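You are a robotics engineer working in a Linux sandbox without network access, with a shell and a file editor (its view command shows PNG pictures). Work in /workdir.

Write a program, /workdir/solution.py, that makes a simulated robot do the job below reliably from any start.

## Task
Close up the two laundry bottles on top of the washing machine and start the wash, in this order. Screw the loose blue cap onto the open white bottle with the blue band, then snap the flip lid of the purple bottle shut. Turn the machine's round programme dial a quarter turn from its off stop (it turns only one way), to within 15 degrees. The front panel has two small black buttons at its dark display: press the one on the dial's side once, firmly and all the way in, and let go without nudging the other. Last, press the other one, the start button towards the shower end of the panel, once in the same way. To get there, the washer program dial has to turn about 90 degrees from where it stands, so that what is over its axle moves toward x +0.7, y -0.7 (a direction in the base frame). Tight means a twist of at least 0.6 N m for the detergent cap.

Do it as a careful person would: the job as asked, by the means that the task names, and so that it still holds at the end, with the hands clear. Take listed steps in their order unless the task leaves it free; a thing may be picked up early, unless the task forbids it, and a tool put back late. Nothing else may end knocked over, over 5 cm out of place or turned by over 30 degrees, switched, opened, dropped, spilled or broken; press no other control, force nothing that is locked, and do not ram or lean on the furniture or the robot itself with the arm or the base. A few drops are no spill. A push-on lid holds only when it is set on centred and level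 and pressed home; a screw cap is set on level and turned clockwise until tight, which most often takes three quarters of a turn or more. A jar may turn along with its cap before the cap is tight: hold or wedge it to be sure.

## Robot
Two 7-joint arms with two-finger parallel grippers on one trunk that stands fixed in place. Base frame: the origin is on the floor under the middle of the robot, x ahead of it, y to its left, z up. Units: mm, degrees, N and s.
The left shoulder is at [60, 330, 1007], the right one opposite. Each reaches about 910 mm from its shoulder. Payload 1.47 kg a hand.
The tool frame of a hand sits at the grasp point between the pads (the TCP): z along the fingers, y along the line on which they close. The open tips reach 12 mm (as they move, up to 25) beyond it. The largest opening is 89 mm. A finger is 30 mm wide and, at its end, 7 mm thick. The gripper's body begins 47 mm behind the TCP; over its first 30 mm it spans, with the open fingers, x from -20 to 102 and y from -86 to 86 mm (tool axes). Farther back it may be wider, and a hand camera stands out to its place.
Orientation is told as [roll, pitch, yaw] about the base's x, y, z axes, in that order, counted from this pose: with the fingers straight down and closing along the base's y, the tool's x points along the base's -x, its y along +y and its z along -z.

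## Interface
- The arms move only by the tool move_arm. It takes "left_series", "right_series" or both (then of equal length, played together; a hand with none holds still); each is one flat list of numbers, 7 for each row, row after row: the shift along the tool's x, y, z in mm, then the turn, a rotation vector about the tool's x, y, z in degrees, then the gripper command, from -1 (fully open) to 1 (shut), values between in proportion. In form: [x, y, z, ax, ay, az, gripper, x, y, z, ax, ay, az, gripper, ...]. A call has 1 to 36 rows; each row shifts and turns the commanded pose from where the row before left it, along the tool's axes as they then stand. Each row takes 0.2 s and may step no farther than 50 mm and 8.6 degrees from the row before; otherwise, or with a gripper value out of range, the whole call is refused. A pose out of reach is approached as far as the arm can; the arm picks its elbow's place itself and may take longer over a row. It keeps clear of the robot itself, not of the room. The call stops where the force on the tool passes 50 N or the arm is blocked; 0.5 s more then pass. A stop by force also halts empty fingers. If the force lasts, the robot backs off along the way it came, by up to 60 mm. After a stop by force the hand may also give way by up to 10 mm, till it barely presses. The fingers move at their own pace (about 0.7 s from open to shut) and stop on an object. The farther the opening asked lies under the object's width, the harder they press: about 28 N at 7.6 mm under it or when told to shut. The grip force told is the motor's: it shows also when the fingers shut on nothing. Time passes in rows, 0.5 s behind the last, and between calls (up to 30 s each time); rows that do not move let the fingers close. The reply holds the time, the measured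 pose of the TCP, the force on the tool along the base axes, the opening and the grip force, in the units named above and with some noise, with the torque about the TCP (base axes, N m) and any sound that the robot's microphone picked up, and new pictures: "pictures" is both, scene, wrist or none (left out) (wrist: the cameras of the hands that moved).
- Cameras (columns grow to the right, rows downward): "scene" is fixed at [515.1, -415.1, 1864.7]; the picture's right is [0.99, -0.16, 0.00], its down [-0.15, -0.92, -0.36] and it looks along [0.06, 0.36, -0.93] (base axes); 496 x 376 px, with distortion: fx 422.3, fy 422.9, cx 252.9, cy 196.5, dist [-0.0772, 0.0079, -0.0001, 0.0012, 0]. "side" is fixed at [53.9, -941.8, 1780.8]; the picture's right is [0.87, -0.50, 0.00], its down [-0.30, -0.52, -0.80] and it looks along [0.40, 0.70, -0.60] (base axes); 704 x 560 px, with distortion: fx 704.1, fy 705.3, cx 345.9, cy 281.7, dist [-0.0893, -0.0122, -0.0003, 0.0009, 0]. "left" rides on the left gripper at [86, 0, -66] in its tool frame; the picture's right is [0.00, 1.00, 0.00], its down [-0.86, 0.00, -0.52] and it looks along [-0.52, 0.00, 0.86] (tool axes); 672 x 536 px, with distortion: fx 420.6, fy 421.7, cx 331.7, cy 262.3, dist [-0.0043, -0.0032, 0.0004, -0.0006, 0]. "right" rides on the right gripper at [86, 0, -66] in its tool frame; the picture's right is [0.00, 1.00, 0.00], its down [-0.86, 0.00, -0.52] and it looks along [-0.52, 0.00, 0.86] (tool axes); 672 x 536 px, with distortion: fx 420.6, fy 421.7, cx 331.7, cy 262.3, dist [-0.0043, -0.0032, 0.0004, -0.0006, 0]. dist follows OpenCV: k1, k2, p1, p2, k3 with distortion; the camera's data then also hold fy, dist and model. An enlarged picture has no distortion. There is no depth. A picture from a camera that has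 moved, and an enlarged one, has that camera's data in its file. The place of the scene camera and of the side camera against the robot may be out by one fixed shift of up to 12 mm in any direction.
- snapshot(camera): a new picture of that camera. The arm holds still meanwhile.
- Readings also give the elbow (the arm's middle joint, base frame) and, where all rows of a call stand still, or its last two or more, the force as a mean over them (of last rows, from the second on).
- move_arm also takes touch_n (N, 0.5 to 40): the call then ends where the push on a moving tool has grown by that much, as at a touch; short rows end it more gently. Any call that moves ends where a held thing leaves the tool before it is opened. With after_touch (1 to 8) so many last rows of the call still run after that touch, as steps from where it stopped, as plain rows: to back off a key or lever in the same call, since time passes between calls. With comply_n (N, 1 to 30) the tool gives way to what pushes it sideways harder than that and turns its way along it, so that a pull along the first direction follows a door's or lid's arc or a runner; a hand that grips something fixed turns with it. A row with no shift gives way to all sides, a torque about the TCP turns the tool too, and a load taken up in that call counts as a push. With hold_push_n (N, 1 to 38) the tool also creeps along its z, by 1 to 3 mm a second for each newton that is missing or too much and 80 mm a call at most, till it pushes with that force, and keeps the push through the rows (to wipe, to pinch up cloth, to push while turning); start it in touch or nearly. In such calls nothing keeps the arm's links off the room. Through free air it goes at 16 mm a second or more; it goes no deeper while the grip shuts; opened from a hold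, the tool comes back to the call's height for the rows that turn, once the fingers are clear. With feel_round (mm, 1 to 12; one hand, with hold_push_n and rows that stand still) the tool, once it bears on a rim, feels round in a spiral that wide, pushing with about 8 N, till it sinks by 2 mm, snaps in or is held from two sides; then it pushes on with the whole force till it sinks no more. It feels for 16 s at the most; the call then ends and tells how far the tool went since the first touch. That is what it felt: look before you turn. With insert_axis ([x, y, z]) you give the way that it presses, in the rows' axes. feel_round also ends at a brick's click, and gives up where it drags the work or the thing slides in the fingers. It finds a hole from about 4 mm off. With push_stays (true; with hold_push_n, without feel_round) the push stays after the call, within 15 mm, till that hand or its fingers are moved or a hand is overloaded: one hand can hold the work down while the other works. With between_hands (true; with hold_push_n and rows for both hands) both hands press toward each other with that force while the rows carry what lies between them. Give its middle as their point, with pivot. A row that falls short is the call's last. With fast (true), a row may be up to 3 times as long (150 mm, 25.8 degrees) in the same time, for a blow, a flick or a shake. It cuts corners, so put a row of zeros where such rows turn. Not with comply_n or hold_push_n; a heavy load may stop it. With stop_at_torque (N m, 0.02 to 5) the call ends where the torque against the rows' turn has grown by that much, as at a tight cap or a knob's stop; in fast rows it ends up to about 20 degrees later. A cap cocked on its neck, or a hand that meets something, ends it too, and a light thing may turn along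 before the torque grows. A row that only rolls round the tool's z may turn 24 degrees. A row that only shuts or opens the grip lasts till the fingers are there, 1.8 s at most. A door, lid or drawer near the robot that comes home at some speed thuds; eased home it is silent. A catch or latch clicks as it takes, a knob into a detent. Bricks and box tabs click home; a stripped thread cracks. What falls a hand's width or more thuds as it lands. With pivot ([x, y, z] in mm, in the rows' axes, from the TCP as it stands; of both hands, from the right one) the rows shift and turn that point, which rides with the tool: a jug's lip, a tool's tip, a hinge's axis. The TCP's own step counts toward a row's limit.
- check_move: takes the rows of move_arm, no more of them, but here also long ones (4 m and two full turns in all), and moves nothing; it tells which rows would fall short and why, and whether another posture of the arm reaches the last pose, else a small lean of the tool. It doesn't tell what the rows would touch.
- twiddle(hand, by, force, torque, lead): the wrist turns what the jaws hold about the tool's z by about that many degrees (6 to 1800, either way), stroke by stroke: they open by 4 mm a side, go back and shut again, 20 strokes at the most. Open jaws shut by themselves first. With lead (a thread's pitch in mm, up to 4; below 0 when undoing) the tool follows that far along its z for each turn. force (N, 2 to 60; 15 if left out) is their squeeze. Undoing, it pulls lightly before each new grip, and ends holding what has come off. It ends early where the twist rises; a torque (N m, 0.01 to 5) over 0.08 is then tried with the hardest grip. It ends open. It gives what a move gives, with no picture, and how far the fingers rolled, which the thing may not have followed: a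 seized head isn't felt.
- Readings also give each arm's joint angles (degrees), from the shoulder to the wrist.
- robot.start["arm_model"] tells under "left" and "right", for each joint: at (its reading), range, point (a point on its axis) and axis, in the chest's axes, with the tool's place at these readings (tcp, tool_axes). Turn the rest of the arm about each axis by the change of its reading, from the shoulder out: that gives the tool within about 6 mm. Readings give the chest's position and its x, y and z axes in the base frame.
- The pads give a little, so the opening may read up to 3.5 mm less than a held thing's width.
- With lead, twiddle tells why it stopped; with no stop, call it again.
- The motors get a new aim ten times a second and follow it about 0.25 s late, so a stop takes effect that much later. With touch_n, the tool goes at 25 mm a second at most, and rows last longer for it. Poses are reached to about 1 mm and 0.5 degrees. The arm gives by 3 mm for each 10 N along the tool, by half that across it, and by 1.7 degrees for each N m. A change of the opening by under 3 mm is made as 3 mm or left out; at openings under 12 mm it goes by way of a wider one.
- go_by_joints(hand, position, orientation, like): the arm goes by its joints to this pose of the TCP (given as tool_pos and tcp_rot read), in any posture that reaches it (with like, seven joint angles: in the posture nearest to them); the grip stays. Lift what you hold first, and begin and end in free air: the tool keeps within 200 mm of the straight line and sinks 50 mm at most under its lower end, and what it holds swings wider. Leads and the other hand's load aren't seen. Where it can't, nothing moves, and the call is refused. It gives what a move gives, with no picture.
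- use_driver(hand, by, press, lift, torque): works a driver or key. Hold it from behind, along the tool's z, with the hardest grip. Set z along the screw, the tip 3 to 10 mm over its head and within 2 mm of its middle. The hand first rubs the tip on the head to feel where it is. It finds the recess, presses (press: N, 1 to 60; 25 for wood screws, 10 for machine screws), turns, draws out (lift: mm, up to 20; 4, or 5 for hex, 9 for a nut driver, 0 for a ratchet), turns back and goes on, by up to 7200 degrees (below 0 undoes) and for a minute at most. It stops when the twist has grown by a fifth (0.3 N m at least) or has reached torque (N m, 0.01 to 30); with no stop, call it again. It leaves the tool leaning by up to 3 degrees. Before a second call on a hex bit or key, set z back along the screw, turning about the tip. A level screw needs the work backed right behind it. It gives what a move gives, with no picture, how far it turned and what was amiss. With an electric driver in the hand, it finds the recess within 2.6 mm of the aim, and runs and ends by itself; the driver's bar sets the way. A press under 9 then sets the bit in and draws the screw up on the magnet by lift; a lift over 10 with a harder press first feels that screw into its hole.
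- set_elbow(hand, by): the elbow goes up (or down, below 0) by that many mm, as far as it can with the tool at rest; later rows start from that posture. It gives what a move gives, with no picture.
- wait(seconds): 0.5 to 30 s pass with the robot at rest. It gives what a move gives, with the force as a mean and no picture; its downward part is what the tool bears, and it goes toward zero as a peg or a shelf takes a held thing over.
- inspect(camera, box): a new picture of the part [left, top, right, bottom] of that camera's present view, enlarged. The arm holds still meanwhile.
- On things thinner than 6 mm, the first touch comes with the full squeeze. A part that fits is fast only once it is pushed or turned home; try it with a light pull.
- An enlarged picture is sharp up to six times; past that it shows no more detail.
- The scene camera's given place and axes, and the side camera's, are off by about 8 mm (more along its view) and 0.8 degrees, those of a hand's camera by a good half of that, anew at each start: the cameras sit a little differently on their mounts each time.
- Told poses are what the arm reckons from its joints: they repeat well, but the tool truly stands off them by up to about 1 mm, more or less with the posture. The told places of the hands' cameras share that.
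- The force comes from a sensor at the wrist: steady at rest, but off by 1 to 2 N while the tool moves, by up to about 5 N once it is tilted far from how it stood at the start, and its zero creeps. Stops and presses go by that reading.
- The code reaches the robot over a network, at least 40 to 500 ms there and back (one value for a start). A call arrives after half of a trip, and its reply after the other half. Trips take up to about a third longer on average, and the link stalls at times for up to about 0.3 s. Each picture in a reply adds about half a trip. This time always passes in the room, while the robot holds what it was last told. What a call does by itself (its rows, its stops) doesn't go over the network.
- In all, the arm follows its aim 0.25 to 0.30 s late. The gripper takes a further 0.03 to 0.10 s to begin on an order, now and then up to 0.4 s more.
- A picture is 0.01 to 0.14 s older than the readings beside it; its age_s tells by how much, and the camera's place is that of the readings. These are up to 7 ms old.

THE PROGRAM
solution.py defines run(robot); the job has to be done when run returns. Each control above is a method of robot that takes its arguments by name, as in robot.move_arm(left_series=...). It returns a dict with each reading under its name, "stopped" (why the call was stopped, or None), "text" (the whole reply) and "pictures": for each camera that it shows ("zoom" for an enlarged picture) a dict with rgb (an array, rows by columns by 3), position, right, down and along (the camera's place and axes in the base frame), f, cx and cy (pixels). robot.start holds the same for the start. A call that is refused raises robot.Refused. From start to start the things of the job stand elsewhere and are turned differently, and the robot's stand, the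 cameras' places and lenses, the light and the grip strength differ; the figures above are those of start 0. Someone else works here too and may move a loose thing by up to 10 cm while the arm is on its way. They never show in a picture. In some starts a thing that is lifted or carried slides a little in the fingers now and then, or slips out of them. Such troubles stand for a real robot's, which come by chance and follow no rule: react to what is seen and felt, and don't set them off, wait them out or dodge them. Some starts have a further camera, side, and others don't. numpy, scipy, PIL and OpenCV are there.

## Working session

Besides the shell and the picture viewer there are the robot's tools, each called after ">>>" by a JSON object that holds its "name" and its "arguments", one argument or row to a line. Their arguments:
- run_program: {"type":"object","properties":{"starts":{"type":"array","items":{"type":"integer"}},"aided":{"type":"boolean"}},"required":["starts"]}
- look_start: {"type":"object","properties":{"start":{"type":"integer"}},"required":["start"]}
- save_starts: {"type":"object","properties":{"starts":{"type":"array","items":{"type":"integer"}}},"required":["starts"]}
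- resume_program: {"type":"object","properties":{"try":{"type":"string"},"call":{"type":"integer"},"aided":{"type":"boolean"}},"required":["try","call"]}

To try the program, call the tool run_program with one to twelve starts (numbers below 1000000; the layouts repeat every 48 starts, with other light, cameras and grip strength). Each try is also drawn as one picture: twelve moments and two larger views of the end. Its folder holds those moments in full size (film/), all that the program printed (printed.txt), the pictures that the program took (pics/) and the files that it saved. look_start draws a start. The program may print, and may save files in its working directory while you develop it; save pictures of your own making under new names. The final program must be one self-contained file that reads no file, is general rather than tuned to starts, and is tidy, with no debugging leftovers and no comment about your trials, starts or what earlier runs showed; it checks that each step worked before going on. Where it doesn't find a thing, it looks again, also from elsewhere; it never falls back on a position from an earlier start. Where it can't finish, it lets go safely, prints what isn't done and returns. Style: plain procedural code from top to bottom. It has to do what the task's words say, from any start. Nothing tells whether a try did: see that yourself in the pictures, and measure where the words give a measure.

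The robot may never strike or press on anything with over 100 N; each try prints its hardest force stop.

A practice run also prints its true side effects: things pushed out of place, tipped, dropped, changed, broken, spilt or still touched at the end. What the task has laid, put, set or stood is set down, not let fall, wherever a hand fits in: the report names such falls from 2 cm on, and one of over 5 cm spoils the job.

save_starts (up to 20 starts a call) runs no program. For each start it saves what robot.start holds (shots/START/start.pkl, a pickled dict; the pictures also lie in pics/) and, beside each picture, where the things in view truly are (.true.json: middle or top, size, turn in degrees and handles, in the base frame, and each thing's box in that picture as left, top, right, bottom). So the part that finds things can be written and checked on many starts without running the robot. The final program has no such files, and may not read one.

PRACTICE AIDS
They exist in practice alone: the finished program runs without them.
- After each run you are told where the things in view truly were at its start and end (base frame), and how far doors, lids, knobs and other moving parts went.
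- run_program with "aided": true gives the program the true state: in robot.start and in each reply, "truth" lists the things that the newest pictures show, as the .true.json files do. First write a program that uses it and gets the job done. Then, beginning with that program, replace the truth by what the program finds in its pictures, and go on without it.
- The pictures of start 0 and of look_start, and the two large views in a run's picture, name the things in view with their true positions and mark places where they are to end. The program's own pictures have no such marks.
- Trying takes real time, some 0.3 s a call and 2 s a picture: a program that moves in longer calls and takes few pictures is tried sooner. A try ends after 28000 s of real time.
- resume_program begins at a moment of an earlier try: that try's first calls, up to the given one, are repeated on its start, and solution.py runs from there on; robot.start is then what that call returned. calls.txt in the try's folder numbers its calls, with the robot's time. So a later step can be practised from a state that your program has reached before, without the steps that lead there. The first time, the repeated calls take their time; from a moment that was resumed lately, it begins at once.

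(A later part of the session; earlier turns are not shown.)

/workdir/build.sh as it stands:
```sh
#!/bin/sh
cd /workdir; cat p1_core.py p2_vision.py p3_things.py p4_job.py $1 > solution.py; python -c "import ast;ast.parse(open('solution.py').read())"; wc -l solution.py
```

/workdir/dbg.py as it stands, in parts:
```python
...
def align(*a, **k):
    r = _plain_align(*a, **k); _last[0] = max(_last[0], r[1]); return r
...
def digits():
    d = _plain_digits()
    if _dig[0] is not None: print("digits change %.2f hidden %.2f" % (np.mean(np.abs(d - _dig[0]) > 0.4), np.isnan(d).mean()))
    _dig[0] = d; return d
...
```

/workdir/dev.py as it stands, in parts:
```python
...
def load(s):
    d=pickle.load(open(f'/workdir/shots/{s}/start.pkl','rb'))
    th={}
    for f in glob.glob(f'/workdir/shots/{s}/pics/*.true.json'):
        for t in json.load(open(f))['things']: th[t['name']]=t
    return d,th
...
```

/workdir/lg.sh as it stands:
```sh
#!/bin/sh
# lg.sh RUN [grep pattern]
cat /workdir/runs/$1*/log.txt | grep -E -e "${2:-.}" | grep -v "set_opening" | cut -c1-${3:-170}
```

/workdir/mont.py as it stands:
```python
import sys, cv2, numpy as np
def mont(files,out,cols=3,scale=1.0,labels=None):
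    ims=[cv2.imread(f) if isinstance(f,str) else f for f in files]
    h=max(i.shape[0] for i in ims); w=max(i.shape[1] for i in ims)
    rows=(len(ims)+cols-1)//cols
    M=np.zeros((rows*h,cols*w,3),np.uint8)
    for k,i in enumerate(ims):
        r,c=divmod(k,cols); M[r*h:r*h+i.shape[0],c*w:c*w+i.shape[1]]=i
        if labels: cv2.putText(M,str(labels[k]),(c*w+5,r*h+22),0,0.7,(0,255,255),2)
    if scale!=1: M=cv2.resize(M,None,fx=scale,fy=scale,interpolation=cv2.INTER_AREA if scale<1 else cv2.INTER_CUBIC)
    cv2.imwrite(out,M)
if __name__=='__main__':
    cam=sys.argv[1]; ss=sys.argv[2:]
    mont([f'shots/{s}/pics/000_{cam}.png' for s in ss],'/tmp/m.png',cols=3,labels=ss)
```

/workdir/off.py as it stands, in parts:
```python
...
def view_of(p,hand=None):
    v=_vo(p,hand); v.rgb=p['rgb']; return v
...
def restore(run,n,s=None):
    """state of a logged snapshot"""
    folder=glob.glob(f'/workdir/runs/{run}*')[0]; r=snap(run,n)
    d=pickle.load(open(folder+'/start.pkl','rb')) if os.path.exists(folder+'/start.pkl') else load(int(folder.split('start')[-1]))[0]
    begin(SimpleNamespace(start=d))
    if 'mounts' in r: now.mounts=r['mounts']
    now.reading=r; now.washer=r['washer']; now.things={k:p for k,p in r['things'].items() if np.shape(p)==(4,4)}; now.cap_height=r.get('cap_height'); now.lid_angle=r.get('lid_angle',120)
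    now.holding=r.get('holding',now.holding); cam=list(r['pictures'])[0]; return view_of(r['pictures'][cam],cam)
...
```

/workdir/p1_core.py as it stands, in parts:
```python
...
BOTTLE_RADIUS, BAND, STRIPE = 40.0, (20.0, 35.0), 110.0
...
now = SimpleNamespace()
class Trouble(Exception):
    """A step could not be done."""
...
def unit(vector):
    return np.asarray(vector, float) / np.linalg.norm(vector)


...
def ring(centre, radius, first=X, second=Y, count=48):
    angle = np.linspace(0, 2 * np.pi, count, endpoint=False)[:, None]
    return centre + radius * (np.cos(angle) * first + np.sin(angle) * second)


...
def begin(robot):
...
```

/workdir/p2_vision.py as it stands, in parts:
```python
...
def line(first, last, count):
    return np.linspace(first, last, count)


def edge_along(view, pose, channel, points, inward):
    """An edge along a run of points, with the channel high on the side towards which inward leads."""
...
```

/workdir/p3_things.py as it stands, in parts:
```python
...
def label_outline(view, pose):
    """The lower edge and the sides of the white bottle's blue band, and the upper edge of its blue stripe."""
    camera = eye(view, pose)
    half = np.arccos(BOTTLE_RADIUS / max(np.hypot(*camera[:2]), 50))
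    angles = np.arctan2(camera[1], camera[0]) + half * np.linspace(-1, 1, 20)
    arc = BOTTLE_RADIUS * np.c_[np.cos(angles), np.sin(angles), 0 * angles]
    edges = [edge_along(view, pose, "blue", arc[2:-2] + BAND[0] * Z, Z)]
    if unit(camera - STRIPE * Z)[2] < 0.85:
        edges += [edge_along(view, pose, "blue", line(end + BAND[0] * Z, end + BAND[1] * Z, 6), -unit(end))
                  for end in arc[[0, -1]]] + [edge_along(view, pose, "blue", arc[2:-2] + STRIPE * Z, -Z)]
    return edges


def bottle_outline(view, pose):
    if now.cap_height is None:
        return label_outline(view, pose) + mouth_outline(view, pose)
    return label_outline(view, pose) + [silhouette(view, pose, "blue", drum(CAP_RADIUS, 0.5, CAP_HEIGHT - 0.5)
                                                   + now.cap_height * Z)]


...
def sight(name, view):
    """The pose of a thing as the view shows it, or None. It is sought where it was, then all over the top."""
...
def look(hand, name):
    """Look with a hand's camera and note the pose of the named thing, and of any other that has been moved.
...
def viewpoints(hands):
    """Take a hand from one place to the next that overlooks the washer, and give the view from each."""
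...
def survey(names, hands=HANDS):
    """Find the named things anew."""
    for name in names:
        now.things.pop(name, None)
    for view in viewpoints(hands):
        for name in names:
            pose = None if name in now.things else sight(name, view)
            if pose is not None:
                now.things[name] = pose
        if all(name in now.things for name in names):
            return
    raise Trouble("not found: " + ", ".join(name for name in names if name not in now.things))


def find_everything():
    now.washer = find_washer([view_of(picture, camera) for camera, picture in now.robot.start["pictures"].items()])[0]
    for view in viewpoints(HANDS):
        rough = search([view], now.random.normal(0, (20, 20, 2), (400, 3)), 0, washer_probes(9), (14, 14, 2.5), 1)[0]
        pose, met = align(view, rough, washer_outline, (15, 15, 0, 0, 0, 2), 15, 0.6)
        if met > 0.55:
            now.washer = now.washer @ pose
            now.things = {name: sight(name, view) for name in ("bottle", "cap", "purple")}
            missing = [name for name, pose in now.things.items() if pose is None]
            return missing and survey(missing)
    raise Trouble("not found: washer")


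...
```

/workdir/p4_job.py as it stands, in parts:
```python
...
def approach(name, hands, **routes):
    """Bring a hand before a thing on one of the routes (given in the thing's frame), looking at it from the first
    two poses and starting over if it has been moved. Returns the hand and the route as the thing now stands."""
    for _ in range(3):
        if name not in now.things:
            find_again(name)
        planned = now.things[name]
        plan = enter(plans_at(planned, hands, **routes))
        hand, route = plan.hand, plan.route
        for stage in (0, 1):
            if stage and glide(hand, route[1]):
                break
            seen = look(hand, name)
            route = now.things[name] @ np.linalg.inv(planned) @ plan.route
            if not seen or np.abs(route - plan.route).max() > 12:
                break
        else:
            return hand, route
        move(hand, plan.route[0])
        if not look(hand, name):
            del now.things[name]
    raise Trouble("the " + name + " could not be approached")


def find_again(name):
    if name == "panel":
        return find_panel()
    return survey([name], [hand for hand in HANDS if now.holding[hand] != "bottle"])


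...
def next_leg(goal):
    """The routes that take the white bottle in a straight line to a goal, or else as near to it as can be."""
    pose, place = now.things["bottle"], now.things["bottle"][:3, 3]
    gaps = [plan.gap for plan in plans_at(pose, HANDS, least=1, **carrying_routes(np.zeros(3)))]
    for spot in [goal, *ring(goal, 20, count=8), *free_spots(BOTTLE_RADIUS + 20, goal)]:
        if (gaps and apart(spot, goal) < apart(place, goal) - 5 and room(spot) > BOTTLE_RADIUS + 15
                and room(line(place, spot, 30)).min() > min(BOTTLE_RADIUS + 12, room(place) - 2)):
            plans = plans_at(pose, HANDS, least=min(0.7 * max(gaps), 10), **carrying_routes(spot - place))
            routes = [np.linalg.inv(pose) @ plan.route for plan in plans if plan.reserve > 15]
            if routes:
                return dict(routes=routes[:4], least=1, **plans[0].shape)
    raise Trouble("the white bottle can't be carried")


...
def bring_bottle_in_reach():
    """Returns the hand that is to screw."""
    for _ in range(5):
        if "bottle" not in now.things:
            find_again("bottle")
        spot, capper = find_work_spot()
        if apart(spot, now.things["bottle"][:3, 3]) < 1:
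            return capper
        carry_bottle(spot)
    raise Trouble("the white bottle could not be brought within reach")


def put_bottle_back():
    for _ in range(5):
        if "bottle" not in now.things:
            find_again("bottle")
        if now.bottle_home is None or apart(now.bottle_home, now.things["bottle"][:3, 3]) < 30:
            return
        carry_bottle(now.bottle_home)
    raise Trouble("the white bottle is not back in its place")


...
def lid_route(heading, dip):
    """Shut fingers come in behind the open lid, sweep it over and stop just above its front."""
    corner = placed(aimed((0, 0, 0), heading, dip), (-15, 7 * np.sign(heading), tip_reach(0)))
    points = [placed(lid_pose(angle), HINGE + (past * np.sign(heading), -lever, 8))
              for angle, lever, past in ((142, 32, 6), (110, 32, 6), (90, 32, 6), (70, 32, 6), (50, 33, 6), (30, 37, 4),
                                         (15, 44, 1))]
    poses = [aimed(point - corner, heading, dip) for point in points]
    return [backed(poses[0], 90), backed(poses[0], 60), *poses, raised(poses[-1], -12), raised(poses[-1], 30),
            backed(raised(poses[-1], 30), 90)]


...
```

View /tmp/m.png

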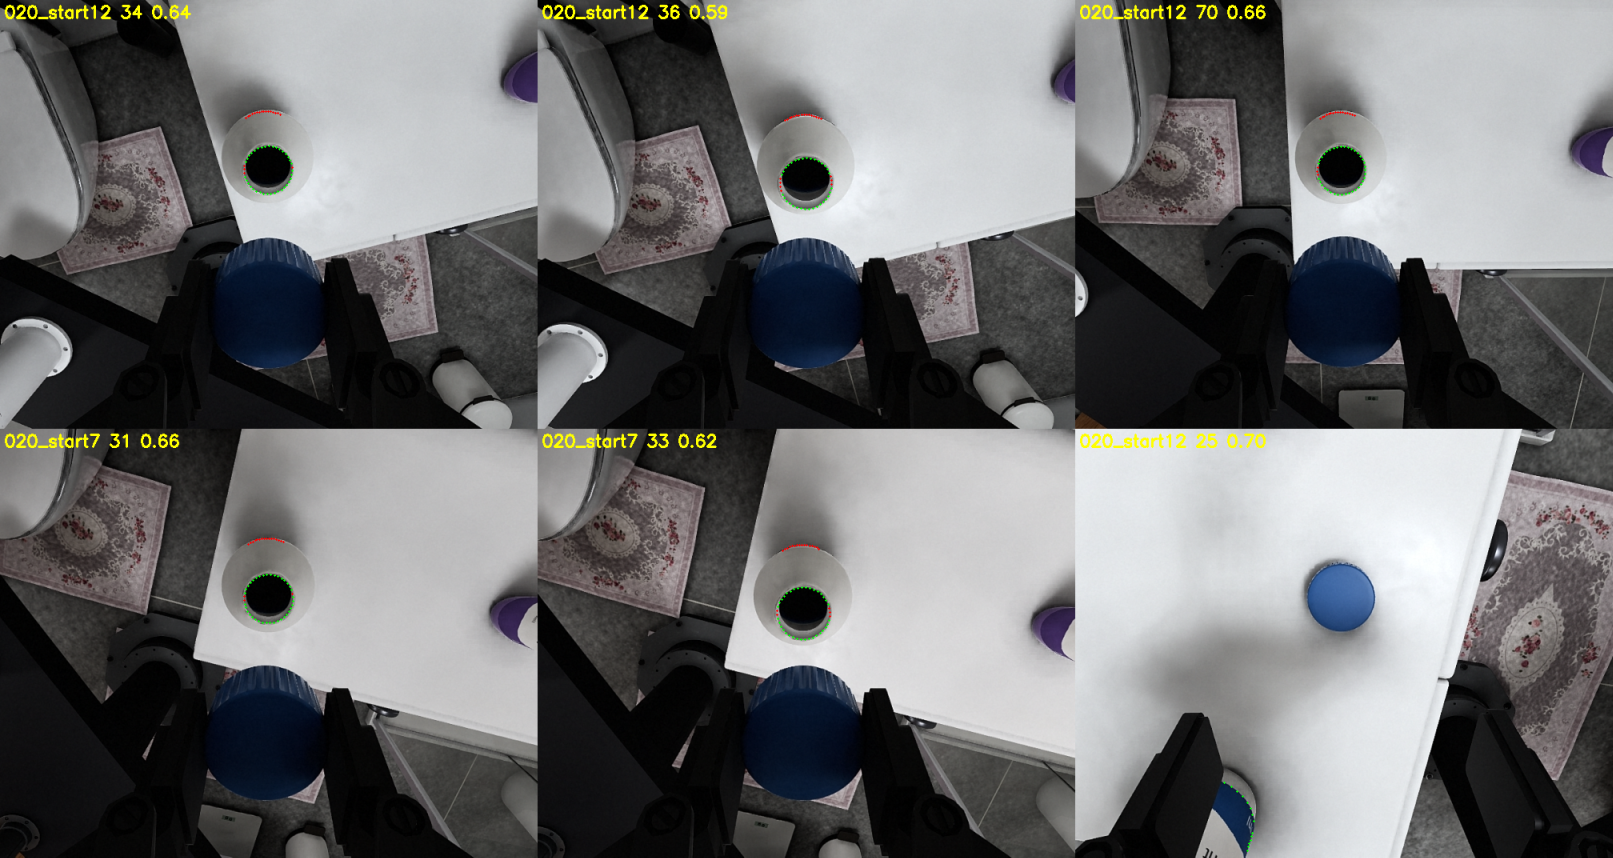

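```bash
cd /workdir && for s in 12 7 31 0; do echo "== $s"; ./lg.sh 020_start$s/ "x" >/dev/null 2>&1; awk '/shut_lid\/approach/{f=1} f{print} /find_panel|carry_bottle|turn_dial/{if(f)exit}' runs/020_start$s/log.txt | grep -v set_opening | cut -c1-150 | head -14; grep -B3 "shut_lid/approach" runs/020_start$s/log.txt | grep " go "; done; echo; grep -h "stop_at_torque" runs/020_*/log.txt | grep -E "STOP|Tz0\.[2-9]|Tz-0\.[2-9]|Tz1" | sed 's/.*p\[/[/' | cut -c1-110
```

```text
== 12
#188 t326 shut_lid/approach  l p[  33.7  230.  1138.7] F[ 0.3 -2.5 -1. ] Tz0.37 w88.9  
   see#189 purple 0.96 [ 99.7 168.1 850. ] yaw-0.3 err[ 0.3 -0.4]
#191 t336 attempt/shut_lid {'touch_n': 6} l p[  83.4  156.6 1123.3] F[ 0.7 -2.4 -0.7] Tz0.34 w0.0  
   TRUE wool wash flip lid[ 103.  175. 1092.][15.8] wool wash[103. 173. 967.][-56.0, 0]
#192 t338 attempt/shut_lid {'touch_n': 4} l p[  83.1  155.6 1116.5] F[ 0.8 -2.2  0.9] Tz0.35 w0.0  STOP stopped in row 8 (left hand): the force on the
   TRUE wool wash flip lid[ 103.  173. 1089.][5.3]
#193 t342 attempt/shut_lid {'hold_push_n': 20} l p[  82.4  154.6 1112.2] F[-0.7 -3.5 19.7] Tz0.32 w0.0 click 
   TRUE wool wash flip lid[ 103.  173. 1087.][-0.0]
#194 t344 attempt/shut_lid  l p[  84.6  155.2 1130.5] F[ 0.6 -2.5 -0.9] Tz0.35 w0.0  
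#195 t346 attempt/shut_lid  l p[   1.6  162.5 1161.6] F[ 0.5 -2.4 -0.9] Tz0.34 w0.0  
   see#197 purple 0.96 [103.7 172.4 850. ] yaw-9.3 err[ 0.7 -1. ]
   go left True head42 dip30 gap54 res38 score42 calls7 cpu0.2
   see#205 purple 0.51 none
   see#205 bottle 0.99 [-227.7  180.1  850. ] yaw0.0 err[ 0.9 -0.1]
   go left True head97 dip20 gap9 res23 score19 calls1 cpu0.1
== 7
#119 t262 shut_lid/approach  l p[  28.5  228.9 1140.1] F[-1.1 -3.6  2.6] Tz0.51 w88.7  
   see#120 purple 1.00 [ 96.5 165.3 850. ] yaw-0.3 err[-0.2  1. ]
#122 t273 attempt/shut_lid {'touch_n': 6} l p[  79.7  152.4 1124.8] F[-1.1 -3.2  2.8] Tz0.47 w0.0  
   TRUE wool wash flip lid[ 100.  171. 1093.][18.0] wool wash[100. 169. 967.][-55.0, 0]
#123 t276 attempt/shut_lid {'touch_n': 4} l p[  79.9  151.6 1116.3] F[-0.8 -3.2  4. ] Tz0.48 w0.0  STOP stopped in row 9 (left hand): the force on the
   TRUE wool wash flip lid[ 100.  169. 1089.][5.2]
#124 t279 attempt/shut_lid {'hold_push_n': 20} l p[  79.5  151.  1112.4] F[-2.9 -4.2 20. ] Tz0.49 w0.0 click 
   TRUE wool wash flip lid[  99.  169. 1087.][-0.0]
#125 t281 attempt/shut_lid  l p[  81.   152.3 1136.7] F[-1.1 -3.2  2.6] Tz0.47 w0.0  
#126 t283 attempt/shut_lid  l p[  -2.6  160.3 1168.1] F[-1.1 -3.4  2.4] Tz0.49 w0.0  
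   see#128 purple 0.98 [ 99.2 169.7 850. ] yaw-8.6 err[-1.   0.5]
   go left True head6 dip30 gap44 res51 score41 calls11 cpu0.2
   see#140 bottle 1.00 [-225.8  136.9  850. ] yaw0.0 err[ 0.1 -0.6]
#141 t307 carry_bottle/approach  l p[-230.8   87.2 1071.8] F[ 3.7 -0.1 -1.8] Tz0.47 w88.7  
   go left True head97 dip20 gap9 res40 score22 calls1 cpu0.1
== 31
#65 t154 shut_lid/approach  l p[  29.5  229.4 1138.8] F[-0.  -0.3  0.4] Tz0.06 w88.8  
   see#66 purple 0.99 [ 96.4 166.2 850. ] yaw-0.3 err[ 0.5 -0.1]
#68 t164 attempt/shut_lid {'touch_n': 6} l p[  79.5  153.  1124.8] F[-0.1 -0.1  0.3] Tz0.02 w0.0  
   TRUE wool wash flip lid[  99.  172. 1093.][20.4] wool wash[ 99. 170. 967.][-9.0, 0]
#69 t167 attempt/shut_lid {'touch_n': 4} l p[  80.   152.6 1115.4] F[ 0.9 -0.   2. ] Tz0.06 w0.0  STOP stopped in row 9 (left hand): the force on the 
   TRUE wool wash flip lid[  99.  170. 1089.][5.3]
#70 t170 attempt/shut_lid {'hold_push_n': 20} l p[  79.7  151.8 1111.1] F[-3.2 -3.2 19.6] Tz0.02 w0.0 click 
   TRUE wool wash flip lid[  99.  170. 1087.][-0.0]
#71 t172 attempt/shut_lid  l p[  80.8  152.9 1140.9] F[-0.  -0.5  0.1] Tz0.07 w0.0  
#72 t174 attempt/shut_lid  l p[  -3.   159.9 1172.3] F[-0.2 -0.5  0.4] Tz0.06 w0.0  
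   see#74 purple 1.00 [ 98.6 170.7 850. ] yaw-8.3 err[-0.3  0.5]
#75 t180 go_to/go_to  r p[ 150.5 -163.6  831.6] F[-0.7 -0.8  0.9] Tz-0.10 w88.8  
   go right True head0 dip10 gap102 res45 score35 calls1 cpu0.0
panel err dial[-1.1  1.5 -0.7] start[-1.2  2.5 -0.7] 0.94
   go left True head96 dip20 gap9 res43 score21 calls1 cpu0.1
== 0
#95 t182 shut_lid/approach  l p[  23.1  234.7 1129.4] F[ 0.1 -0.2 -0.2] Tz0.04 w89.0  
   see#96 purple 0.97 [ 94.8 170.5 850. ] yaw-1.0 err[ 0.5 -0.1]
#98 t192 attempt/shut_lid {'touch_n': 6} l p[  76.   156.9 1123.1] F[ 0.2 -0.1  0. ] Tz0.01 w0.0  
   TRUE wool wash flip lid[  94.  173. 1093.][20.3]
#99 t195 attempt/shut_lid {'touch_n': 4} l p[  75.1  157.9 1113.9] F[ 0.5 -0.1  1.6] Tz0.05 w0.0  STOP stopped in row 9 (left hand): the force on the 
   TRUE wool wash flip lid[  94.  171. 1089.][5.5]
#100 t198 attempt/shut_lid {'hold_push_n': 20} l p[  74.5  156.6 1109.7] F[-1.9 -0.9 19.9] Tz0.03 w0.0 click 
   TRUE wool wash flip lid[  94.  171. 1087.][-0.0]
#101 t200 attempt/shut_lid  l p[  76.5  158.  1131.8] F[-0.  -0.3 -0.1] Tz0.04 w0.0  
#102 t201 attempt/shut_lid  l p[ -10.4  167.2 1149.3] F[ 0.1 -0.1 -0.2] Tz0.02 w0.0  
   see#104 purple 0.96 [ 95.  170.3 850. ] yaw-0.7 err[ 0.8 -0.4]
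#105 t210 go_to/go_to  r p[ 150.8 -209.8  864.4] F[ 0.2 -0.8 -0.1] Tz0.01 w89.0  
   go right True head0 dip10 gap98 res25 score28 calls1 cpu0.1
panel err dial[ 1.8  0.5 -2.5] start[ 1.7  1.9 -2.5] 1.00
   go left True head97 dip12 gap9 res32 score20 calls1 cpu0.1

[-222.7   92.3 1048.5] F[0.1 0.1 0.6] Tz-0.01 w41.9  STOP stopped in row 29 (left hand): the torque grew by th
[-229.6  130.6 1050. ] F[-0.1  0.8 -0.2] Tz-0.07 w42.0  STOP stopped in row 30 (left hand): the torque grew by
[-232.1  177.6 1051.2] F[0.1 0.5 1.2] Tz-0.24 w42.5  STOP stopped in row 29 (left hand): the torque grew by th
[-240.8  192.1 1050. ] F[-0.3  0.  -0.1] Tz-0.05 w42.2  STOP stopped in row 30 (left hand): the torque grew by
[-202.    57.1 1049.6] F[1.8 1.3 0.3] Tz0.71 w42.1  
[-203.    57.1 1049.1] F[-0.9  0.4  0.3] Tz-0.12 w42.1  STOP stopped in row 7 (left hand): the torque grew by 
[-226.8   73.3 1049.1] F[ 0.2  0.1 -0.3] Tz-0.15 w42.9  STOP stopped in row 29 (left hand): the torque grew by
[-232.2  205.9 1049.7] F[0.3 0.4 0.1] Tz-0.05 w42.9  STOP stopped in row 29 (left hand): the torque grew by th
[-145.8   83.7 1048.5] F[ 1.3  0.9 -0.1] Tz0.73 w42.8  
[-145.6   83.8 1047.9] F[-0.8 -0.3 -0.1] Tz-0.43 w42.8  STOP stopped in row 4 (left hand): the torque grew by 
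[-226.8  211.4 1049. ] F[ 0.5 -0.2 -0.2] Tz0.07 w42.9  STOP stopped in row 29 (left hand): the torque grew by 
[-158.4   74.1 1047.9] F[ 0.6 -0.1  0.1] Tz-0.02 w42.5  STOP stopped in row 28 (left hand): the torque grew by
[-230.7  140.4 1049.6] F[-1.3  0.1  0. ] Tz-0.05 w42.0  STOP stopped in row 29 (left hand): the torque grew by
[-226.1  138.6 1049.2] F[0.6 0.7 0. ] Tz-0.05 w42.8  STOP stopped in row 29 (left hand): the torque grew by th
```

```bash
cd /workdir && export OMP_NUM_THREADS=1 OPENBLAS_NUM_THREADS=1 && python - <<'E'
s=open('p3_things.py').read()
old=s[s.index('    edges = [edge_along(view, pose, "blue", arc[2:-2] + BAND[0] * Z, Z)]'):s.index("def bottle_outline")]
new='''    slant = (np.hypot(*camera[:2]) - BOTTLE_RADIUS) / np.linalg.norm(camera - BAND[0] * Z)
    edges = [edge_along(view, pose, "blue", arc[2:-2] + BAND[0] * Z, Z)] if slant > 0.2 else []
    if unit(camera - STRIPE * Z)[2] < 0.85:
        edges += [edge_along(view, pose, "blue", line(end + BAND[0] * Z, end + BAND[1] * Z, 6), -unit(end))
                  for end in arc[[0, -1]]] + [edge_along(view, pose, "blue", arc[2:-2] + STRIPE * Z, -Z)]
    return edges


'''
s=s.replace(old,new)
old=s[s.index('    """Find the named things anew."""'):s.index("def find_everything")]
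new='''    """Find the named things anew. One that is not found stays an obstacle where it was last seen."""
    before = {name: now.things.pop(name) for name in names if name in now.things}
    for view in viewpoints(hands):
        for name in names:
            pose = None if name in now.things else sight(name, view)
            if pose is not None:
                now.things[name] = pose
        if all(name in now.things for name in names):
            return
    missing, now.things = [name for name in names if name not in now.things], before | now.things
    raise Trouble("not found: " + ", ".join(missing))


'''
s=s.replace(old,new)
s=s.replace('''            now.things = {name: sight(name, view) for name in ("bottle", "cap", "purple")}
            missing = [name for name, pose in now.things.items() if pose is None]
            return missing and survey(missing)''','''            seen = {name: sight(name, view) for name in ("bottle", "cap", "purple")}
            now.things = {name: pose for name, pose in seen.items() if pose is not None}
            if len(now.things) < len(seen):
                survey([name for name in seen if name not in now.things])
            return''')
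open('p3_things.py','w').write(s)
s=open('p4_job.py').read()
s=s.replace('''    for _ in range(3):
        if name not in now.things:
            find_again(name)
        planned''','''    if name not in now.things:
        find_again(name)
    for _ in range(3):
        planned''').replace('''        if not look(hand, name):
            del now.things[name]
    raise''','''        if not look(hand, name):
            find_again(name)
    raise''').replace('''        if "bottle" not in now.things:
            find_again("bottle")
''','')
s=s.replace("*ring(goal, 20, count=8), *free","*ring(goal, 15, count=8), *ring(goal, 28, count=8), *free").replace('now.things["bottle"][:3, 3]) < 30:','now.things["bottle"][:3, 3]) < 38:')
s=s.replace("((142, 32, 6), (110, 32, 6)","((150, 40, 6), (110, 32, 6)")
open('p4_job.py','w').write(s)
E
grep -h "see.* cap " runs/020_*/log.txt | grep -v none | awk '{print $0}' | sed 's/.*cap //' | awk -F'[][]' '{split($2,a," "); if ((a[1]+45)^2+(a[2]-96)^2>150) print}' | head; echo; grep -h "in hand" runs/020_*/log.txt | cut -c1-60 | paste - - - | head -12; echo; grep -h -E "^pointer" runs/020_*/log.txt | paste - - - ; grep -h "digits" runs/020_*/log.txt | paste - - - | sed 's/digits change//g'
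```

```text
in hand 0.78 [ 0.5 -0.3 -1.3] tilt -0.5	in hand 0.90 [-0.3 -0.3  0.6] tilt 1.8	in hand 0.87 [ 0.6 -0.4 -0.6] tilt -0.9
in hand 0.88 [ 0.8  0.1 -0.1] tilt -0.5	in hand 0.75 [ 0.9 -0.1 -0.9] tilt -0.6	in hand 0.68 [ 0.6 -0.4 -0.5] tilt 0.0
in hand 0.72 [ 0.8 -0.4 -1. ] tilt -0.7	in hand 0.85 [-1.5  0.2  1.3] tilt 1.5	in hand 0.88 [ 0.7 -0.3 -2.4] tilt -1.9
in hand 0.87 [ 0.1 -0.1 -0.9] tilt -0.5	in hand 0.80 [ 0.1 -0.2 -0.8] tilt -0.8	in hand 0.92 [ 0.3 -0.  -0.1] tilt -0.2
in hand 0.85 [ 1.  -0.3 -1.6] tilt -2.8	in hand 0.85 [-0.7  0.2  1.2] tilt -1.8	in hand 0.80 [ 1.  -0.6 -0.4] tilt -2.4
in hand 0.70 [ 1.1 -0.4  3.8] tilt -2.9	in hand 0.80 [ 0.7 -0.4 -1.9] tilt -0.8	in hand 0.85 [-0.4 -0.3 -0.4] tilt -0.1
in hand 0.75 [ 0.5 -0.3 -1.3] tilt -1.5	in hand 0.87 [-0.4 -0.3 -0.6] tilt 0.3	in hand 0.70 [ 1.4 -0.  -2.6] tilt -1.9
in hand 0.83 [-1.   0.2  1.7] tilt -5.4	in hand 0.73 [ 0.1 -0.  -0.2] tilt 2.1	in hand 0.77 [ 1.  -0.5 -1. ] tilt -2.6
in hand 0.83 [-0.5 -0.1 -0.4] tilt 0.1	in hand 0.87 [ 0.4 -0.4 -1.3] tilt -0.0	in hand 0.83 [ 0.3 -0.6 -1. ] tilt 0.1
in hand 0.78 [-0.4  0.1 -0.8] tilt -1.9		

pointer -1.9	pointer -1.9	pointer 88.0
pointer 1.6	pointer 1.6	pointer 91.7
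pointer -1.3	pointer -1.3	pointer 87.6
pointer -0.8	pointer -0.8	pointer 87.8
pointer -0.0	pointer -0.0	pointer 90.8
pointer 1.9	pointer 1.9	pointer 91.4
pointer -1.9	pointer -1.9	pointer 95.2
pointer 0.5	pointer 0.5	pointer 91.8
pointer 0.7	pointer 0.7	pointer 91.5
pointer 3.3	pointer 3.3	pointer 93.0
pointer 2.5	pointer 2.5	pointer 92.2
pointer 1.2	pointer 1.2	pointer 91.9
 0.34 hidden 0.00	 0.06 hidden 0.40	 0.17 hidden 0.41
 0.35 hidden 0.01	 0.11 hidden 0.00	 0.31 hidden 0.00
 0.35 hidden 0.02	 0.08 hidden 0.43	 0.16 hidden 0.44
 0.35 hidden 0.05	 0.10 hidden 0.37	 0.18 hidden 0.36
 0.35 hidden 0.05	 0.10 hidden 0.33	 0.22 hidden 0.32
 0.32 hidden 0.00	 0.11 hidden 0.25	 0.25 hidden 0.24
 0.35 hidden 0.00	 0.02 hidden 0.38	 0.21 hidden 0.38
 0.34 hidden 0.06	 0.10 hidden 0.28	 0.23 hidden 0.28
 0.36 hidden 0.03	 0.04 hidden 0.07	 0.31 hidden 0.08
 0.35 hidden 0.00	 0.06 hidden 0.20	 0.29 hidden 0.19
 0.34 hidden 0.00	 0.03 hidden 0.25	 0.26 hidden 0.24
 0.35 hidden 0.00	 0.04 hidden 0.03	 0.31 hidden 0.02
```

```bash
cd /workdir && export OMP_NUM_THREADS=1 OPENBLAS_NUM_THREADS=1 && cat > t30.py <<'E'
# re-run sight on all logged snapshots for the named target, report fits
from off import *
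import off,re
for folder in sorted(glob.glob('runs/'+sys.argv[1]+'*')):
    log=open(folder+'/log.txt').read(); out=[]
    for m in re.finditer(r'see#(\d+) (\w+) ([\d.]+) (none|\[)',log):
        n,name,met=int(m[1]),m[2],float(m[3])
        if met<0.85 and name==sys.argv[2]:
            v=restore(folder[5:]+'/..'[:0],n) if False else None
            r=pickle.load(open(f'{folder}/s{n:03d}.pkl','rb')); d=pickle.load(open(folder+'/start.pkl','rb'))
            if not out: begin(SimpleNamespace(start=d))
            now.mounts=r['mounts']; now.reading=r; now.washer=r['washer']; now.things=dict(r['things']); now.cap_height=r['cap_height']; now.lid_angle=r['lid_angle']
            cam=list(r['pictures'])[0]; v=view_of(r['pictures'][cam],cam)
            if name not in now.things: continue
            outline={'bottle':bottle_outline,'cap':cap_outline,'purple':purple_outline}[name]
            p,mm=align(v,now.things[name],outline,(10,10,1,0,0,5*(name=='purple')),10)
            out.append(f'{n}:{met:.2f}->{mm:.2f}')
    print(folder,*out)
E
python t30.py 020 bottle
```

```text
runs/020_start0 8:0.80->0.80 21:0.71->1.00 23:0.71->1.00 122:0.64->0.64
runs/020_start1
runs/020_start12 25:0.70->0.70 34:0.64->0.90 36:0.59->0.82 38:0.64->0.90 40:0.64->0.90 42:0.61->0.85 44:0.66->0.93 46:0.64->0.90 48:0.61->0.85 50:0.66->0.93 61:0.70->0.70 70:0.66->0.93 72:0.68->0.95 76:0.64->0.90 78:0.62->0.88 80:0.66->0.93 82:0.64->0.90 84:0.62->0.88 86:0.64->0.90 110:0.70->0.70 119:0.68->0.95 121:0.66->0.93
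runs/020_start2
runs/020_start21 35:0.84->0.90 89:0.71->0.71
runs/020_start22 67:0.84->0.93 142:0.82->0.82
runs/020_start3 15:0.71->1.00 120:0.79->1.00 148:0.46->0.10 156:0.51->0.51
runs/020_start31 17:0.68->0.95 19:0.68->0.95 78:0.58->0.58 80:0.45->0.45 88:0.67->0.67
runs/020_start4 135:0.79->0.79 145:0.44->0.44
runs/020_start40 11:0.66->0.93 13:0.62->0.88 22:0.68->0.95 60:0.84->0.84 112:0.79->1.00 114:0.79->1.00 123:0.79->1.00
runs/020_start45 41:0.66->0.93 43:0.66->0.93 47:0.73->0.93 49:0.62->0.88 58:0.70->0.97 154:0.80->1.00 156:0.79->1.00 165:0.79->1.00 169:0.42->0.42 171:0.42->0.42
runs/020_start7 22:0.65->0.65 31:0.66->0.93 33:0.62->0.88 35:0.66->0.93 37:0.64->0.90 39:0.59->0.82 41:0.62->0.88 43:0.66->0.93 45:0.59->0.82 47:0.66->0.93 60:0.70->0.70 69:0.64->0.90 71:0.61->0.85 73:0.62->0.88 75:0.64->0.90 77:0.64->0.90
```

```bash
cd /workdir && for d in runs/020_*; do grep -A1 "set_cap_on {'touch_n': 3}" $d/log.txt | tail -2 | sed 's/.*touch_n.: 3}//; s/STOP.*//' | tr '\n' ' ' | cut -c1-170; echo; done; ./build.sh dbg.py
```

```text
 l p[-224.4   92.4 1056.1] F[0.4 0.8 0.5] Tz0.00 w42.9      TRUE cap[-223.   91. 1036.][-180.0, 0] 

 l p[-226.8  131.8 1052.8] F[-0.4  0.   0.3] Tz0.00 w42.4      TRUE bottle[-229.  131.  945.][-83.0, 1] cap[-227.  131. 1037.][-115.0, 1] 

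 l p[-230.7  180.5 1056.8] F[-0.7 -0.6  0.4] Tz0.03 w42.1      TRUE bottle[-230.  179.  946.][-45.0, 1] cap[-229.  179. 1037.][-176.0, 1] 

 l p[-238.5  193.6 1053.3] F[-0.1 -0.6  0.5] Tz0.00 w42.9      TRUE bottle[-239.  192.  945.][-170.0, 0] cap[-239.  193. 1036.][-104.0, 0] 

 l p[-199.5   58.  1052.9] F[-0.4  0.1  0.4] Tz0.01 w42.9      TRUE cap[-200.   57. 1036.][-80.0, 0] 

 l p[-228.6   68.3 1053.3] F[0.  0.5 0.2] Tz0.01 w42.9      TRUE cap[-228.   69. 1036.][-160.0, 1] 

 l p[-233.3  200.5 1048.7] F[-0.5 -0.4  1.6] Tz-0.01 w42.0      TRUE bottle[-232.  202.  945.][108.0, 1] cap[-233.  201. 1037.][-125.0, 1] 

 l p[-141.9   83.  1055.7] F[-0.3 -0.2 -0.1] Tz0.01 w42.8      TRUE cap[-145.   85. 1036.][-70.0, 0] 

 l p[-228.6  206.7 1054. ] F[0.6 0.5 0.4] Tz0.01 w42.9      TRUE bottle[-228.  209.  946.][102.0, 2] cap[-229.  206. 1037.][-125.0, 2] 

 l p[-159.6   71.1 1054.9] F[-0.7  0.1  0.5] Tz0.00 w42.8      TRUE bottle[-158.   72.  945.][-71.0, 0] cap[-157.   72. 1037.][-130.0, 3] 

 l p[-229.8  140.7 1052.4] F[-0.6 -0.1  0.2] Tz0.00 w42.7      TRUE cap[-230.  140. 1036.][-55.0, 0] 

 l p[-224.3  131.9 1055.7] F[ 1.8  0.8 -0.7] Tz0.10 w42.8      TRUE cap[-226.  136. 1036.][-74.0, 0] 

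1433 solution.py
```

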